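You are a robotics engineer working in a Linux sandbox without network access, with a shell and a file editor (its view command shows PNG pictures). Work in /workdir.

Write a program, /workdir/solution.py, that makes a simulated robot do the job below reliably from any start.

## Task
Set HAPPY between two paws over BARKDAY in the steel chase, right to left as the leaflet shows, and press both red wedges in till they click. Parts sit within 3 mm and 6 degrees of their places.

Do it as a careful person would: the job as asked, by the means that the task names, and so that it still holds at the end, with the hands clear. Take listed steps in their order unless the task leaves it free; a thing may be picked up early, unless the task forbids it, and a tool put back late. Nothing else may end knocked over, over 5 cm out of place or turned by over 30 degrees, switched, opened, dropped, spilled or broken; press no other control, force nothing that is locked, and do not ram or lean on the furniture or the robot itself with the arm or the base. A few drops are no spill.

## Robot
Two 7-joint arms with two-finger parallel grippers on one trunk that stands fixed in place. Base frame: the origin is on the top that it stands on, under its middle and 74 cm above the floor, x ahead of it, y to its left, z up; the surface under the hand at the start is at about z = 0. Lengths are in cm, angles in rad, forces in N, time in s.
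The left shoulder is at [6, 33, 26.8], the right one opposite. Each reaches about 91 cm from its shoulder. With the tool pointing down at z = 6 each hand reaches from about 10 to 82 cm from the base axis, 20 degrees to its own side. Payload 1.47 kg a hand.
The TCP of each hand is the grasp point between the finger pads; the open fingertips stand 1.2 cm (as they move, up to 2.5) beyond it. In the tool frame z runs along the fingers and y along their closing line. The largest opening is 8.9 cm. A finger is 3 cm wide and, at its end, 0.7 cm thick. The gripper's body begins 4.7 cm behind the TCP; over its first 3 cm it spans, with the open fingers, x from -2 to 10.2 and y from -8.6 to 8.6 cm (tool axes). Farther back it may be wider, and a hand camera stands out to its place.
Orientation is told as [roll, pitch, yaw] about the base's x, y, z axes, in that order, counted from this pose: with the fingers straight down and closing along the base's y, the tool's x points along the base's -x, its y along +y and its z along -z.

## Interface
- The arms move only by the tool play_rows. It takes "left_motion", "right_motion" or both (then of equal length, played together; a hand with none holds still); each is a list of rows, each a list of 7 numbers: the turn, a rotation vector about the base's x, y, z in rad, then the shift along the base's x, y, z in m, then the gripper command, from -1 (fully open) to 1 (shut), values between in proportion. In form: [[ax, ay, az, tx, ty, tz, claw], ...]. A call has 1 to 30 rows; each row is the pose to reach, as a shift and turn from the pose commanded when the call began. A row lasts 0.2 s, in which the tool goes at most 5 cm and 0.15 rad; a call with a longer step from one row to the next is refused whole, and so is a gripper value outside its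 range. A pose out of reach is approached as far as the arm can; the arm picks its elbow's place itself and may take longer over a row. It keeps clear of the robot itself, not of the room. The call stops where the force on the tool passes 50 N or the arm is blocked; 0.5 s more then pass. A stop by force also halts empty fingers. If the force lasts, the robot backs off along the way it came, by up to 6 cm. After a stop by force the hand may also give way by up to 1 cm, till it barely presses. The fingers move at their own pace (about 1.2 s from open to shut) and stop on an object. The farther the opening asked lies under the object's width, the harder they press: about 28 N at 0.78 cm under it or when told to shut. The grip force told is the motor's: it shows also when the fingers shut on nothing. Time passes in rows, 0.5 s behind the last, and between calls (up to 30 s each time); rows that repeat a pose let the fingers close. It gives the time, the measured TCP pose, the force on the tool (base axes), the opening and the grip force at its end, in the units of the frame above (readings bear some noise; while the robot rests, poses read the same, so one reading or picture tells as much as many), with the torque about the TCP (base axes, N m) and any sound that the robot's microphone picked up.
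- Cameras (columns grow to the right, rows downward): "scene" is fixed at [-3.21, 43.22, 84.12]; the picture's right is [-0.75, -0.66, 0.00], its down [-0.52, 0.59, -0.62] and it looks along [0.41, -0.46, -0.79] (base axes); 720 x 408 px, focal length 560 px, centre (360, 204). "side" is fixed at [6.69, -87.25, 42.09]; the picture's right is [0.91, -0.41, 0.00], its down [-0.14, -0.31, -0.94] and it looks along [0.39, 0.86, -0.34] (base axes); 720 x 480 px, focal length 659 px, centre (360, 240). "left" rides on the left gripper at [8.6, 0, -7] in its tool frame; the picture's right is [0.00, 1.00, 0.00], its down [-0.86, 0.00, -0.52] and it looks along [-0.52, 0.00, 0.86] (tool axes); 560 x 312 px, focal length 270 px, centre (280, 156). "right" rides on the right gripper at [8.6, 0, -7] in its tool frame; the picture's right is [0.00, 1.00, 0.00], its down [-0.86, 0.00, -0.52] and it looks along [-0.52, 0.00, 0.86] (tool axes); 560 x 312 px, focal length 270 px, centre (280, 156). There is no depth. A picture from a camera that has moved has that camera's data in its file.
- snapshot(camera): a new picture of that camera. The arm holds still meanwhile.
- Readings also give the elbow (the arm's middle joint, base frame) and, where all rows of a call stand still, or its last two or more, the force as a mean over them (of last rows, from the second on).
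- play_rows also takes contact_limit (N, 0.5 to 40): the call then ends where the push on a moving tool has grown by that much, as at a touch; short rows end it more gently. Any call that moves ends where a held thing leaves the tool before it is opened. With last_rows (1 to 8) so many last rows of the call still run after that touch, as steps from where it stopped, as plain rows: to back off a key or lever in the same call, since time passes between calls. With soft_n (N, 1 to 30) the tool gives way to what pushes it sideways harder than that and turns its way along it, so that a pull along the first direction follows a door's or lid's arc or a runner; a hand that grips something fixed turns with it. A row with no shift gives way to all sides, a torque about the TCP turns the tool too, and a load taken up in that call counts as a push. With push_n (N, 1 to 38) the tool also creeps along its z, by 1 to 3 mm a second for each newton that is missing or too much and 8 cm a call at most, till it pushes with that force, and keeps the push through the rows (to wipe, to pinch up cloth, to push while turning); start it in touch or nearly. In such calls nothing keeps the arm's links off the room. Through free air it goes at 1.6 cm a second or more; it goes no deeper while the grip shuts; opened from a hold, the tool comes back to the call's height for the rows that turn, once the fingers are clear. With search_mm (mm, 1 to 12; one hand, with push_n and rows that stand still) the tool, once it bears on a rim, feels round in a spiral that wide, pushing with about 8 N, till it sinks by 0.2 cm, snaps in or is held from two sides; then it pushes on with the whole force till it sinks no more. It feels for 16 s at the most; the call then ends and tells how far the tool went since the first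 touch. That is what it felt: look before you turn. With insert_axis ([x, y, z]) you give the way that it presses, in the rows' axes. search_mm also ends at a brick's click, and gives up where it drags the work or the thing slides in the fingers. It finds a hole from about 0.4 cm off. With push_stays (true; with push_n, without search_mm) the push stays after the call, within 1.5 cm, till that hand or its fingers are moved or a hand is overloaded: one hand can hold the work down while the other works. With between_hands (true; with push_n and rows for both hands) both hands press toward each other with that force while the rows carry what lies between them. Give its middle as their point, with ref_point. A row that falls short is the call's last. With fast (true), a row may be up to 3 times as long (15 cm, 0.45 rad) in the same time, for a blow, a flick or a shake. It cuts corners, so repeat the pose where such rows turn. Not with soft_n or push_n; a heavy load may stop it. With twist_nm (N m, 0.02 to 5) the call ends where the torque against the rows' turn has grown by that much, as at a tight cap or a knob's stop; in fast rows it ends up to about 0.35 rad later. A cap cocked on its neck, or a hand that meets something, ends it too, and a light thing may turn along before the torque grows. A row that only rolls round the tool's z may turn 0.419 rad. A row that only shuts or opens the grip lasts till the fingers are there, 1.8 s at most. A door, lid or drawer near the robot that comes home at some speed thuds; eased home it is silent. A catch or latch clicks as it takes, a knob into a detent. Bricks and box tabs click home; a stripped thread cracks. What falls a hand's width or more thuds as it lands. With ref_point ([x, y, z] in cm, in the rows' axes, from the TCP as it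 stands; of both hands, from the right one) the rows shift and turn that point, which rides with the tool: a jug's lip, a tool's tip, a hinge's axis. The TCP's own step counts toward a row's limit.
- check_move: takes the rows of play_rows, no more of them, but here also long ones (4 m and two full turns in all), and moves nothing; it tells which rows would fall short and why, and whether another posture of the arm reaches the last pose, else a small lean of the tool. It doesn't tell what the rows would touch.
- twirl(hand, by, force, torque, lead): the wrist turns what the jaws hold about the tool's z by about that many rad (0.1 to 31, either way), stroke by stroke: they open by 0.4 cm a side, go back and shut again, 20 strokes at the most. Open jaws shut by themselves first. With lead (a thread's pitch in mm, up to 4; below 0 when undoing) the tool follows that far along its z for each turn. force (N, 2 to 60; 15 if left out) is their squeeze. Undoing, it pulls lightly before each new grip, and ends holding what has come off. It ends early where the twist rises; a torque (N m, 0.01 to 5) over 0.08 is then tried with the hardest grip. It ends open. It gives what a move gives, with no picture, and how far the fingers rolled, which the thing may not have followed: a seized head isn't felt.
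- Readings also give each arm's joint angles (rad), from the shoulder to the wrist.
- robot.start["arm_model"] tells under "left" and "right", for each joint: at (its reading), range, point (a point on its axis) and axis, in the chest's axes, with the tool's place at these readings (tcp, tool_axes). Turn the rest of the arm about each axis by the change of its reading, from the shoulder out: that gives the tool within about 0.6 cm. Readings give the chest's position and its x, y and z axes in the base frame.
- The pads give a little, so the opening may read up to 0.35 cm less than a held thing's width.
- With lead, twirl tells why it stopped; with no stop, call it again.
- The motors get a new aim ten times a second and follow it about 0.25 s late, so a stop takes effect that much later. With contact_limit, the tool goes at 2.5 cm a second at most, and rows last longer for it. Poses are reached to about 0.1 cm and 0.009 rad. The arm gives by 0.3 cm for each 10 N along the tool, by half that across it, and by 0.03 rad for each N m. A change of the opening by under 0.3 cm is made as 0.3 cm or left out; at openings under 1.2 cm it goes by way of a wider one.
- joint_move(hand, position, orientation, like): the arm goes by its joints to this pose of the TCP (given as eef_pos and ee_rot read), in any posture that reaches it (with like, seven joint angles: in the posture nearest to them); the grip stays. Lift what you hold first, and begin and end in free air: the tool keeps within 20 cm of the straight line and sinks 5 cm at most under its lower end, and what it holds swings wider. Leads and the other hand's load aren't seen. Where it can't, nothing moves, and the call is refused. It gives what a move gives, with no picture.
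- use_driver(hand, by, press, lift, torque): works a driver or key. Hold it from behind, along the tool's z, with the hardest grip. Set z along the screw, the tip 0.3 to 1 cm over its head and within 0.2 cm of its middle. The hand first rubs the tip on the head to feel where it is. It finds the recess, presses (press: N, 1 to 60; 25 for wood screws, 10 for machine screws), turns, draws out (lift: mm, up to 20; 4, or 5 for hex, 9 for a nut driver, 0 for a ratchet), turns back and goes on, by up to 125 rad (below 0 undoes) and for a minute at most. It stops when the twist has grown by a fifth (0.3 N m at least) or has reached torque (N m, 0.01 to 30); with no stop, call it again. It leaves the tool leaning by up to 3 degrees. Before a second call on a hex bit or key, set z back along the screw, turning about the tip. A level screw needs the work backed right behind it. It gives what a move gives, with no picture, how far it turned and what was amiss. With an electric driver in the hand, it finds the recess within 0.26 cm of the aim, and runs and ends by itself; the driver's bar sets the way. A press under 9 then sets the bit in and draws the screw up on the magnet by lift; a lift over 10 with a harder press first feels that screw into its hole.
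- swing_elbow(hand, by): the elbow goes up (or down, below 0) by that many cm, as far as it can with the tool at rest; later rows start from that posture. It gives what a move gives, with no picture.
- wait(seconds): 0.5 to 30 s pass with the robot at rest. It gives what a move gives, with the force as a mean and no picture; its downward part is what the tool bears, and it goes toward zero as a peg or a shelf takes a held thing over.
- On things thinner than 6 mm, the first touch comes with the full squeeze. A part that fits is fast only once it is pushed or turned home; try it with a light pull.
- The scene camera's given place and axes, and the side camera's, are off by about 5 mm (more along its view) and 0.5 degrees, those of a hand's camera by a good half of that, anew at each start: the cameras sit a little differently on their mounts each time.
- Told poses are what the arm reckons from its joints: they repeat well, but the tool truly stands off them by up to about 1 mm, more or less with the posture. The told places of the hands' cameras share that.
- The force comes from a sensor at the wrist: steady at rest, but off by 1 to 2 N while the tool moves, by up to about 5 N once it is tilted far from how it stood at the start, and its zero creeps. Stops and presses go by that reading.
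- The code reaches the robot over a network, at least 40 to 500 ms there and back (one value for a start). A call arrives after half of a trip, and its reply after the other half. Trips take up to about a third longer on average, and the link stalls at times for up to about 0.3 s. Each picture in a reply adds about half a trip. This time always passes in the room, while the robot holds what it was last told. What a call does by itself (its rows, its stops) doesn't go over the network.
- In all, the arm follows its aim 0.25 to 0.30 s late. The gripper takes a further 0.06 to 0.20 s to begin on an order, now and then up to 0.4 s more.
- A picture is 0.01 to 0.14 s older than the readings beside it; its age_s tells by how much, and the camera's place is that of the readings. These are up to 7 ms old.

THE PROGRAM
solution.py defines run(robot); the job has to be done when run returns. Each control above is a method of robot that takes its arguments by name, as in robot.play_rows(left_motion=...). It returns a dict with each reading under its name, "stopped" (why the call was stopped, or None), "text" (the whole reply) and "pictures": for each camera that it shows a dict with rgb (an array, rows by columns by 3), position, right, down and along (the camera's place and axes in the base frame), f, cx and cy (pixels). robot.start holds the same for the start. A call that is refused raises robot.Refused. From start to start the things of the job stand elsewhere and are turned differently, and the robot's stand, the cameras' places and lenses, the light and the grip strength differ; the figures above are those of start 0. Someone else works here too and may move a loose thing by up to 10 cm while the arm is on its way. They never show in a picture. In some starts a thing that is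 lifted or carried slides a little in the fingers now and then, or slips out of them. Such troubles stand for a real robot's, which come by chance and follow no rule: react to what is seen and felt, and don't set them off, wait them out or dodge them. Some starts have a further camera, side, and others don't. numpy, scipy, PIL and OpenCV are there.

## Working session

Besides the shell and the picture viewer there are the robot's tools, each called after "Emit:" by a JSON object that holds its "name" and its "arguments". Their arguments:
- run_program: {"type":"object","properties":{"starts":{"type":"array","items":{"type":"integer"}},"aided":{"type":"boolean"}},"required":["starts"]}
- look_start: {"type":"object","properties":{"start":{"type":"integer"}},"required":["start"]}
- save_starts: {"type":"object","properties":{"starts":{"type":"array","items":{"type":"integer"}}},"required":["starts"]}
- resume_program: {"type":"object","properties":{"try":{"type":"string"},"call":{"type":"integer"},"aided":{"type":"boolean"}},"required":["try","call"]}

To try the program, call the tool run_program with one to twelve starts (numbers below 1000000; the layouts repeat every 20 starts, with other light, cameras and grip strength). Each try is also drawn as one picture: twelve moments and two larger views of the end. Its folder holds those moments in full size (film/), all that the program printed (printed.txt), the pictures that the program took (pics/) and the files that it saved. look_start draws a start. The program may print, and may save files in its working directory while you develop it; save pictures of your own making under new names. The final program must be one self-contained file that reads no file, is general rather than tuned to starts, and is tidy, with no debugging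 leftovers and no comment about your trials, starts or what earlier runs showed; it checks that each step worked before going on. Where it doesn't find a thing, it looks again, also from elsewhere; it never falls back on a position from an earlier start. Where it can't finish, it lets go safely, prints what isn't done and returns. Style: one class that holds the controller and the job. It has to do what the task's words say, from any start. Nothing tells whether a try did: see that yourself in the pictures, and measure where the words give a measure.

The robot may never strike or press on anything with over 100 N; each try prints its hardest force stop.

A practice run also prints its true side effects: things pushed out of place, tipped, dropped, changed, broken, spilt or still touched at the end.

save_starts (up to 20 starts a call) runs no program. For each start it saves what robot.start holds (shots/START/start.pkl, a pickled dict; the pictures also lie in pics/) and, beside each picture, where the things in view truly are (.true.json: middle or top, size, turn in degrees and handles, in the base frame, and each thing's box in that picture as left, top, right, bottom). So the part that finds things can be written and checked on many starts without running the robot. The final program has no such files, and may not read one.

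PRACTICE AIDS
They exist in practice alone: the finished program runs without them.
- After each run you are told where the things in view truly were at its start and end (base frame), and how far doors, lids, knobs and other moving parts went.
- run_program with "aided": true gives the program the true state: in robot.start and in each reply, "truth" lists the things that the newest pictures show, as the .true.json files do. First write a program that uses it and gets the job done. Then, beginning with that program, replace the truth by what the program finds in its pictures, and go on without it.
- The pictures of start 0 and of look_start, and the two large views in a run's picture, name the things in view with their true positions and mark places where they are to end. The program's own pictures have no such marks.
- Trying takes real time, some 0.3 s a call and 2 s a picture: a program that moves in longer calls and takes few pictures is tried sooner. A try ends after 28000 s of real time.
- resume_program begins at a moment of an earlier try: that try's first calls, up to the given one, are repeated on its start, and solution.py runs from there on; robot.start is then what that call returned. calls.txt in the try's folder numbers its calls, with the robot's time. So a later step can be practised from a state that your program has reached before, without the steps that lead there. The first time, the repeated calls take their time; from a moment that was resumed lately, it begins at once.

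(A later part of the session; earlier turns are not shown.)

View /workdir/tmp/hands.png

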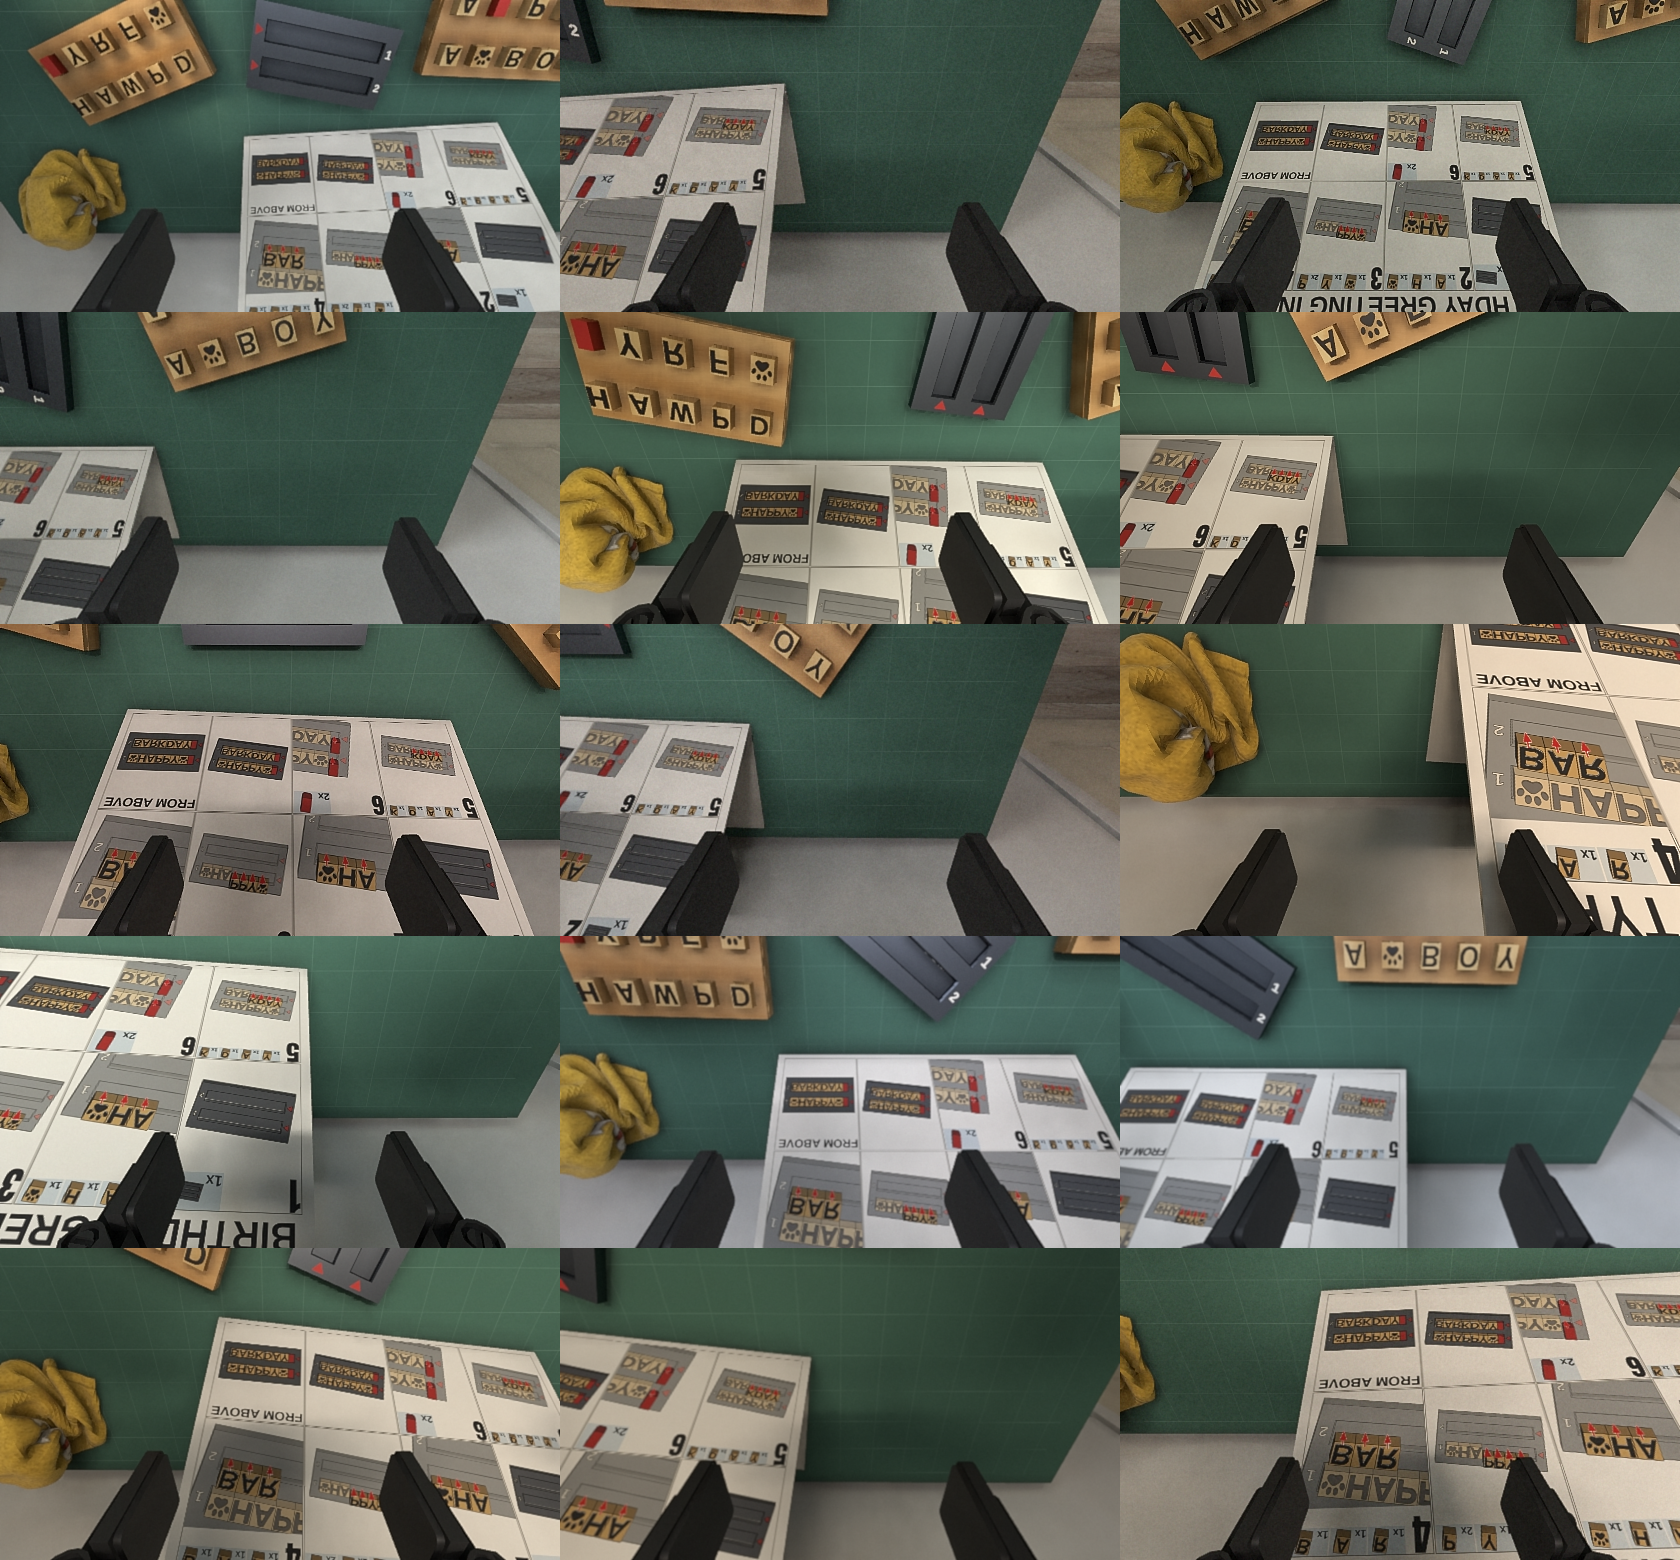

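```bash
cd /workdir; mkdir -p dev; cat > dev/base.py <<'EOF'
import numpy as np, pickle, time
from scipy.spatial.transform import Rotation as Rot
from PIL import Image
R0=np.diag([-1.,1.,-1.])
def rot(rpy): return Rot.from_euler('xyz',rpy).as_matrix()
class B:
    def __init__(s,robot):
        s.r=robot; s.last=robot.start; s.n=0
        s.claw={'left':-1,'right':-1}
    def pose(s,h):
        return np.array(s.last[h+'_eef_pos'],float), rot(s.last[h+'_ee_rot'])
    def go(s,h,p=None,R=None,claw=None,step=3.5,astep=0.12,hold=1,**kw):
        p0,Ra=s.pose(h)
        p=p0 if p is None else np.array(p,float)
        R=Ra if R is None else R
        if claw is not None: s.claw[h]=claw
        d=p-p0; w=Rot.from_matrix(R@Ra.T).as_rotvec()
        n=int(max(1,np.ceil(np.linalg.norm(d)/step),np.ceil(np.linalg.norm(w)/astep)))
        assert n<=29
        rows=[[*(w*k/n),*(d*k/n/100),s.claw[h]] for k in range(1,n+1)]
        rows+= [rows[-1]]*min(hold,30-n)
        s.last=s.r.play_rows(**{h+'_motion':[[float(x) for x in r] for r in rows]},**kw)
        return s.last
    def snap(s,h,name):
        o=s.r.snapshot(camera=h)
        pic=dict(o['pictures'][h])
        d={k:v for k,v in o.items() if k!='pictures'}
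        d['pic']=pic; d['last']={k:v for k,v in s.last.items() if k!='pictures'}
        pickle.dump(d,open(f'{name}.pkl','wb'))
        Image.fromarray(pic['rgb']).save(f'{name}.png')
        return o
EOF
cat > dev/ex1.py <<'EOF'
def run(robot):
    b=B(robot)
    print(robot.start.get('truth'))
    t=time.time()
    o=b.go('right',[37,-11,22],rot([0,0,0]))
    print(time.time()-t, o.keys(), o.get('pictures',{}).keys()); print(o['text'])
    t=time.time()
    o=b.snap('right','a0'); print(time.time()-t,o.keys()); print(o['text']); print(o.get('truth'))
    # leaflet views
    for i,(y,z) in enumerate([(10,16),(0,16),(-10,16),(10,8),(0,8),(-10,8)]):
        b.go('right',[44 if z>10 else 41,y,z+2],rot([0,-0.45,0]))
        b.snap('right',f'leaf{i}')
    b.go('right',[37,-6,16],rot([0,0,0])); b.snap('right','ch0')
    b.go('right',[37,-6,8],rot([0,0,-0.19])); b.snap('right','ch1')
    b.go('right',[37,-12,6],rot([0,0,-0.19])); b.snap('right','ch2')
    b.go('right',[37,0,6],rot([0,0,-0.19])); b.snap('right','ch3')
    b.go('right',[37,-6,14],rot([0,0,1.38])); b.snap('right','ch4')
    b.go('right',[37,-6,6],rot([0,0,1.38])); b.snap('right','ch5')
    b.go('right',[37,-6,16],rot([0,0,0.36]))
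    b.go('right',[37,-32,16],rot([0,0,0.36])); b.snap('right','tr0')
    b.go('right',[37,-32,9],rot([0,0,0.36])); b.snap('right','tr1')
    b.go('right',[37,-38,9],rot([0,0,1.9])); b.snap('right','tr2')
    b.go('left',[34,20,16],rot([0,0,0])); b.snap('left','tl0')
    b.go('left',[34,20,9],rot([0,0,0])); b.snap('left','tl1')
    b.go('left',[32,15,9],rot([0,0,-1.57])); b.snap('left','tl2')
    print(b.last['text'])
EOF
cat dev/base.py dev/ex1.py > solution.py
```

```text
(no output)
```

Emit:
{"name": "run_program", "arguments": {"starts": [0], "aided": true}}

```text
start 0: the program ran to its end; ended at 61 s after 39 calls; force stops 0; side effects: none; picture: runs/003_start0/film.png
truly, at the start (base frame, cm): steel type chase middle [37.1, -5.5, 0.9], turned 79.0 degrees; paw print type middle [36.2, 15.2, 3.6], turned -92.0 degrees; letter h type middle [43.0, -39.8, 3.6], turned -69.0 degrees; letter a type middle [36.0, 11.0, 3.6], turned -92.0 degrees; letter p type middle [30.3, 19.7, 3.6], turned -92.0 degrees; letter p type middle [38.4, -28.0, 3.6], turned -69.0 degrees; letter y type middle [36.7, 27.8, 3.6], turned -92.0 degrees; paw print type middle [31.3, -26.3, 3.6], turned -69.0 degrees; letter b type middle [36.3, 19.4, 3.6], turned -92.0 degrees; letter a type middle [30.0, 11.3, 3.6], turned -92.0 degrees; letter r type middle [34.4, -34.1, 3.6], turned -69.0 degrees; letter k type middle [30.7, 28.1, 3.6], turned -92.0 degrees; letter d type middle [36.9, -24.1, 3.6], turned -69.0 degrees; letter a type middle [41.5, -35.8, 3.6], turned -69.0 degrees; letter y type middle [35.9, -38.0, 3.6], turned -69.0 degrees; red locking wedge middle [30.2, 15.5, 3.5], turned -92.0 degrees
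truly, at the end (base frame, cm): steel type chase middle [37.1, -5.5, 0.9], turned 79.0 degrees; paw print type middle [36.2, 15.2, 3.6], turned -92.0 degrees; letter h type middle [43.0, -39.8, 3.6], turned -69.0 degrees; letter a type middle [36.0, 11.0, 3.6], turned -92.0 degrees; letter p type middle [30.3, 19.7, 3.6], turned -92.0 degrees; letter p type middle [38.4, -28.0, 3.6], turned -69.0 degrees; letter y type middle [36.7, 27.8, 3.6], turned -92.0 degrees; paw print type middle [31.3, -26.3, 3.6], turned -69.0 degrees; letter b type middle [36.3, 19.4, 3.6], turned -92.0 degrees; letter a type middle [30.0, 11.3, 3.6], turned -92.0 degrees; letter r type middle [34.4, -34.1, 3.6], turned -69.0 degrees; letter k type middle [30.7, 28.1, 3.6], turned -92.0 degrees; letter d type middle [36.9, -24.1, 3.6], turned -69.0 degrees; letter a type middle [41.5, -35.8, 3.6], turned -69.0 degrees; letter y type middle [35.9, -38.0, 3.6], turned -69.0 degrees; red locking wedge middle [30.2, 15.5, 3.5], turned -92.0 degrees
t_top_z': [2.4, 4.7]}, {'name': 'letter a type', 'centre': [36.0, 11.0, 3.6], 'size': [2.2, 2.5, 2.3], 'yaw': -92.0, 'tilt': 0, 'foot_top_z': [2.4, 4.7]}, {'name': 'letter p type', 'centre': [30.3, 19.7, 3.6], 'size': [1.9, 2.5, 2.3], 'yaw': -92.0, 'tilt': 0, 'foot_top_z': [2.4, 4.7]}, {'name': 'letter p type', 'centre': [38.4, -28.0, 3.6], 'size': [1.9, 2.5, 2.3], 'yaw': -69.0, 'tilt': 0, 'foot_top_z': [2.4, 4.7]}, {'name': 'letter y type', 'centre': [36.7, 27.8, 3.6], 'size': [2.1, 2.5, 2.3], 'yaw': -92.0, 'tilt': 0, 'foot_top_z': [2.4, 4.7]}, {'name': 'paw print type', 'centre': [31.3, -26.3, 3.6], 'size': [2.3, 2.5, 2.3], 'yaw': -69.0, 'tilt': 0, 'foot_top_z': [2.4, 4.7]}, {'name': 'letter b type', 'centre': [36.3, 19.4, 3.6], 'size': [2.0, 2.5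, 2.3], 'yaw': -92.0, 'tilt': 0, 'foot_top_z': [2.4, 4.7]}, {'name': 'letter a type', 'centre': [30.0, 11.3, 3.6], 'size': [2.2, 2.5, 2.3], 'yaw': -92.0, 'tilt': 0, 'foot_top_z': [2.4, 4.7]}, {'name': 'letter r type', 'centre': [34.4, -34.1, 3.6], 'size': [2.0, 2.5, 2.3], 'yaw': -69.0, 'tilt': 0, 'foot_top_z': [2.4, 4.7]}, {'name': 'letter k type', 'centre': [30.7, 28.1, 3.6], 'size': [2.2, 2.5, 2.3], 'yaw': -92.0, 'tilt': 0, 'foot_top_z': [2.4, 4.7]}, {'name': 'letter d type', 'centre': [36.9, -24.1, 3.6], 'size': [2.1, 2.5, 2.3], 'yaw': -69.0, 'tilt': 0, 'foot_top_z': [2.4, 4.7]}, {'name': 'letter a type', 'centre': [41.5, -35.8, 3.6], 'size': [2.2, 2.5, 2.3], 'yaw': -69.0, 'tilt': 0, 'foot_top_z': [2.4, 4.7]}, {'name': 'letter y type', 'centre': [35.9, -38.0, 3.6], 'size': [2.1, 2.5, 2.3], 'yaw': -69.0, 'tilt': 0, 'foot_top_z': [2.4, 4.7]}, {'name': 'red locking wedge', 'centre': [30.2, 15.5, 3.5], 'size': [1.4, 2.5, 2.1], 'yaw': -92.0, 'tilt': 0, 'foot_top_z': [2.4, 4.5]}]
time: 60.3
left_eef_pos: [31.9, 14.86, 9.04]
left_ee_rot: [-0.004, 0.007, -1.548]
left_ft_force: [0.1, 0.1, -0.4]
left_torque: [-0.02, 0.01, 0.0]
left_opening: 8.88
left_grasp_force: 0.1
left_joint angles: [2.215, -2.019, -1.241, 2.616, -1.525, 2.126, -3.063]
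left_elbow: [26.3, 51.72, 15.61]
right_eef_pos: [37.01, -34.02, 9.05]
right_ee_rot: [-0.003, 0.005, 0.911]
right_ft_force: [0.0, -0.2, 0.2]
right_torque: [0.04, 0.03, 0.0]
right_opening: 8.88
right_grasp_force: 0.1
right_joint angles: [-1.578, 2.053, 1.908, 2.639, -1.532, 2.154, -3.063]
right_elbow: [10.8, -59.81, 14.78]
left joints allow a turn about the tool's z of: [0.0, -6.109]
chest position: [0.0, 0.0, 26.81]
chest axes: [[1.0, -0.0001, 0.0], [0.0001, 1.0, 0.0], [0.0, 0.0, 1.0]]
```

```bash
cd /workdir/runs/003_start0; ls . pics film | head -120; cut -c1-400 printed.txt | head -90; cat calls.txt | cut -c1-200
```

```text
.:
a0.pkl
a0.png
calls.txt
ch0.pkl
ch0.png
ch1.pkl
ch1.png
ch2.pkl
ch2.png
ch3.pkl
ch3.png
ch4.pkl
ch4.png
ch5.pkl
ch5.png
film
film.png
leaf0.pkl
leaf0.png
leaf1.pkl
leaf1.png
leaf2.pkl
leaf2.png
leaf3.pkl
leaf3.png
leaf4.pkl
leaf4.png
leaf5.pkl
leaf5.png
pics
printed.txt
solution.py
tl0.pkl
tl0.png
tl1.pkl
tl1.png
tl2.pkl
tl2.png
tr0.pkl
tr0.png
tr1.pkl
tr1.png
tr2.pkl
tr2.png

film:
00_0s.png
01_5s.png
02_10s.png
03_16s.png
04_21s.png
05_27s.png
06_36s.png
07_42s.png
08_47s.png
09_53s.png
10_60s.png
11_61s.png

pics:
000_left.json
000_left.png
000_right.json
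000_right.png
000_scene.json
000_scene.png
000_side.json
000_side.png
002_right.json
002_right.png
005_right.json
005_right.png
007_right.json
007_right.png
010_right.json
010_right.png
012_right.json
012_right.png
015_right.json
015_right.png
017_right.json
017_right.png
020_right.json
020_right.png
022_right.json
022_right.png
024_right.json
024_right.png
027_right.json
027_right.png
030_right.json
030_right.png
032_right.json
032_right.png
036_right.json
036_right.png
039_right.json
039_right.png
041_right.json
041_right.png
044_left.json
044_left.png
046_left.json
046_left.png
049_left.json
049_left.png
[{'name': 'steel type chase', 'centre': [37.1, -5.5, 0.9], 'size': [20.0, 11.6, 1.7], 'yaw': 79.0, 'tilt': 0, 'foot_top_z': [0.0, 1.7]}, {'name': 'paw print type', 'centre': [36.2, 15.2, 3.6], 'size': [2.3, 2.5, 2.3], 'yaw': -92.0, 'tilt': 0, 'foot_top_z': [2.4, 4.7]}, {'name': 'letter h type', 'centre': [43.0, -39.8, 3.6], 'size': [2.1, 2.5, 2.3], 'yaw': -69.0, 'tilt': 0, 'foot_top_z': [2.4, 4.7]
1.166987657546997 dict_keys(['stopped', 'text', 'time', 'left_eef_pos', 'left_ee_rot', 'left_ft_force', 'left_torque', 'left_opening', 'left_grasp_force', 'left_joint angles', 'left_elbow', 'right_eef_pos', 'right_ee_rot', 'right_ft_force', 'right_torque', 'right_opening', 'right_grasp_force', 'right_joint angles', 'right_elbow', "right joints allow a turn about the tool's z of", 'chest position',
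time: 1.8
left_eef_pos: [46.2, 31.58, 26.03]
left_ee_rot: [0.0, -0.002, 0.0]
left_ft_force: [0.1, 0.0, 0.0]
left_torque: [0.0, 0.01, 0.0]
left_opening: 8.88
left_grasp_force: 0.1
left_joint angles: [1.29, -0.572, -1.042, 2.178, -0.504, 1.311, -2.674]
left_elbow: [6.6, 47.4, 52.91]
right_eef_pos: [36.94, -11.07, 21.99]
right_ee_rot: [-0.002, 0.0, 0.002]
right_ft_force: [0.2, 0.0, 0.1]
right_torque: [0.01, 0.04, 0.0]
right_opening: 8.88
right_grasp_force: 0.0
right_joint angles: [1.04, -0.316, -0.393, 2.363, -0.136, 1.077, -2.412]
right_elbow: [5.4, -37.9, 56.21]
right joints allow a turn about the tool's z of: [5.76, -0.698]
chest position: [0.0, 0.0, 26.81]
chest axes: [[1.0, 0.0, 0.0], [0.0, 1.0, 0.0], [0.0, 0.0, 1.0]]
0.8643498420715332 dict_keys(['stopped', 'text', 'taken', 'truth', 'pictures'])
taken
[{'name': 'steel type chase', 'centre': [37.1, -5.5, 0.9], 'size': [20.0, 11.6, 1.7], 'yaw': 79.0, 'tilt': 0, 'foot_top_z': [0.0, 1.7]}, {'name': 'paw print type', 'centre': [36.2, 15.2, 3.6], 'size': [2.3, 2.5, 2.3], 'yaw': -92.0, 'tilt': 0, 'foot_top_z': [2.4, 4.7]}, {'name': 'letter h type', 'centre': [43.0, -39.8, 3.6], 'size': [2.1, 2.5, 2.3], 'yaw': -69.0, 'tilt': 0, 'foot_top_z': [2.4, 4.7]
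time: 60.3
left_eef_pos: [31.9, 14.86, 9.04]
left_ee_rot: [-0.004, 0.007, -1.548]
left_ft_force: [0.1, 0.1, -0.4]
left_torque: [-0.02, 0.01, 0.0]
left_opening: 8.88
left_grasp_force: 0.1
left_joint angles: [2.215, -2.019, -1.241, 2.616, -1.525, 2.126, -3.063]
left_elbow: [26.3, 51.72, 15.61]
right_eef_pos: [37.01, -34.02, 9.05]
right_ee_rot: [-0.003, 0.005, 0.911]
right_ft_force: [0.0, -0.2, 0.2]
right_torque: [0.04, 0.03, 0.0]
right_opening: 8.88
right_grasp_force: 0.1
right_joint angles: [-1.578, 2.053, 1.908, 2.639, -1.532, 2.154, -3.063]
right_elbow: [10.8, -59.81, 14.78]
left joints allow a turn about the tool's z of: [0.0, -6.109]
chest position: [0.0, 0.0, 26.81]
chest axes: [[1.0, -0.0001, 0.0], [0.0001, 1.0, 0.0], [0.0, 0.0, 1.0]]
1 1.8 s play_rows
2 2.2 s snapshot
3 5.1 s play_rows
4 5.5 s snapshot
5 7.7 s play_rows
6 8.1 s snapshot
7 10.2 s play_rows
8 10.6 s snapshot
9 13.5 s play_rows
10 13.9 s snapshot
11 16.0 s play_rows
12 16.5 s snapshot
13 18.6 s play_rows
14 19.0 s snapshot
15 21.3 s play_rows
16 21.8 s snapshot
17 23.9 s play_rows
18 24.3 s snapshot
19 26.2 s play_rows
20 26.7 s snapshot
21 28.9 s play_rows
22 29.4 s snapshot
23 35.5 s play_rows
24 35.9 s snapshot
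25 38.0 s play_rows
26 38.4 s snapshot
27 41.7 s play_rows
28 44.5 s play_rows
29 44.9 s snapshot
30 46.8 s play_rows
31 47.2 s snapshot
32 49.9 s play_rows
33 50.4 s snapshot
34 53.0 s play_rows
35 53.5 s snapshot
36 55.6 s play_rows
37 56.0 s snapshot
38 60.3 s play_rows
39 60.8 s snapshot
```

View /workdir/runs/003_start0/film.png

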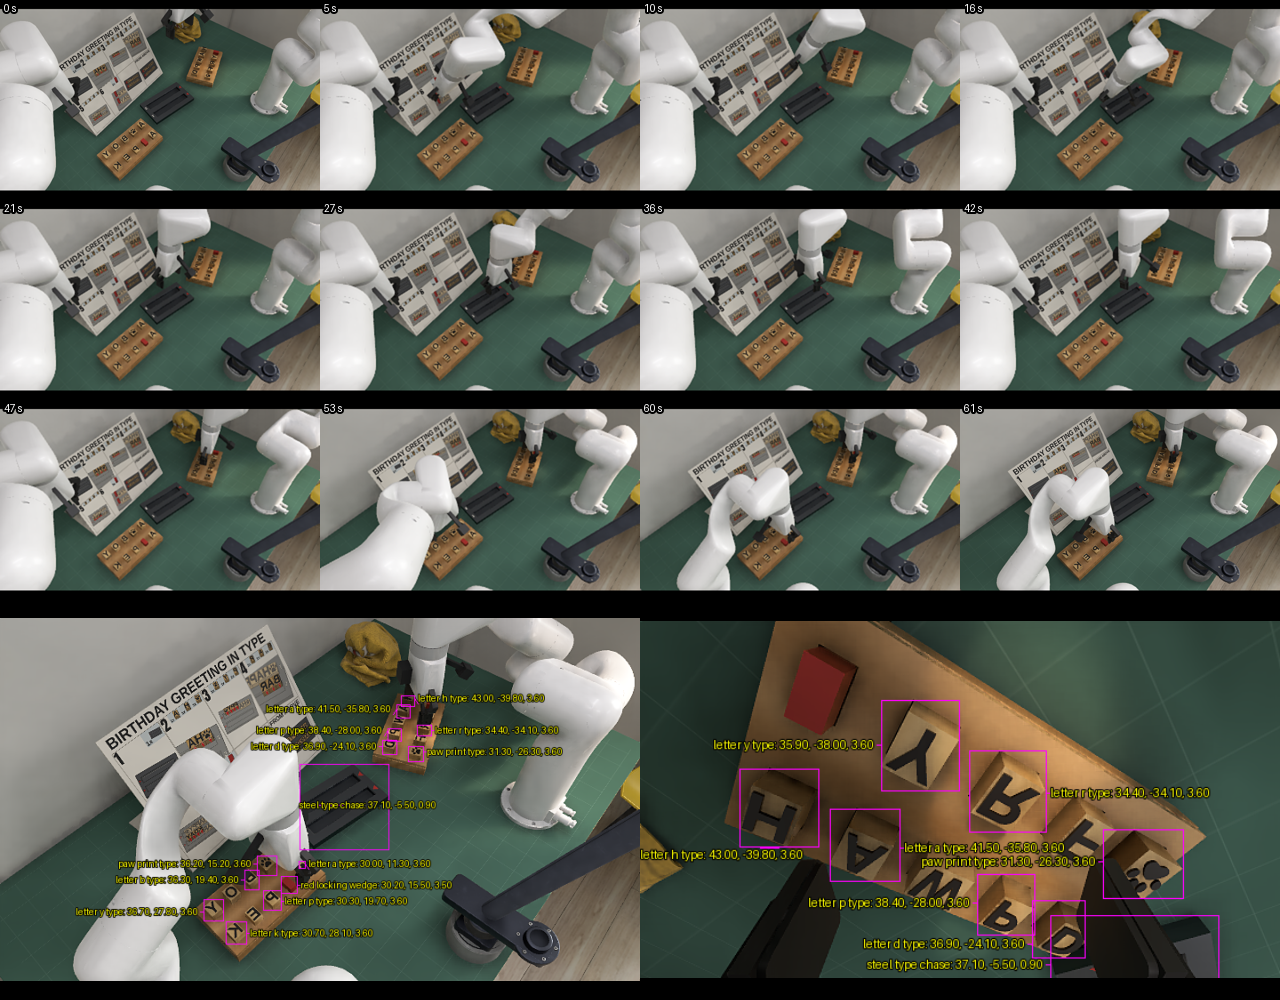

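```bash
cd /workdir; cat > dev/mont.py <<'EOF'
import sys
from PIL import Image
import numpy as np
def mont(files,out,cols=2,scale=1.5,rot=False):
    ims=[Image.open(f).convert('RGB') for f in files]
    ims=[i.resize((int(i.width*scale),int(i.height*scale)),Image.LANCZOS) for i in ims]
    if rot: ims=[i.rotate(180) for i in ims]
    w=max(i.width for i in ims); h=max(i.height for i in ims)
    rows=(len(ims)+cols-1)//cols
    M=Image.new('RGB',(w*cols,h*rows))
    for k,i in enumerate(ims): M.paste(i,((k%cols)*w,(k//cols)*h))
    M.save(out)
if __name__=='__main__':
    mont(sys.argv[5:],sys.argv[1],int(sys.argv[2]),float(sys.argv[3]),sys.argv[4]=='1')
EOF
R=runs/003_start0; python3 dev/mont.py tmp/m.png 2 1.7 1 $R/leaf?.png;  python3 dev/mont.py tmp/m2.png 2 1.7 1 $R/ch?.png; python3 dev/mont.py tmp/m3.png 2 1.7 1 $R/tr?.png $R/tl?.png
```

```text
(no output)
```

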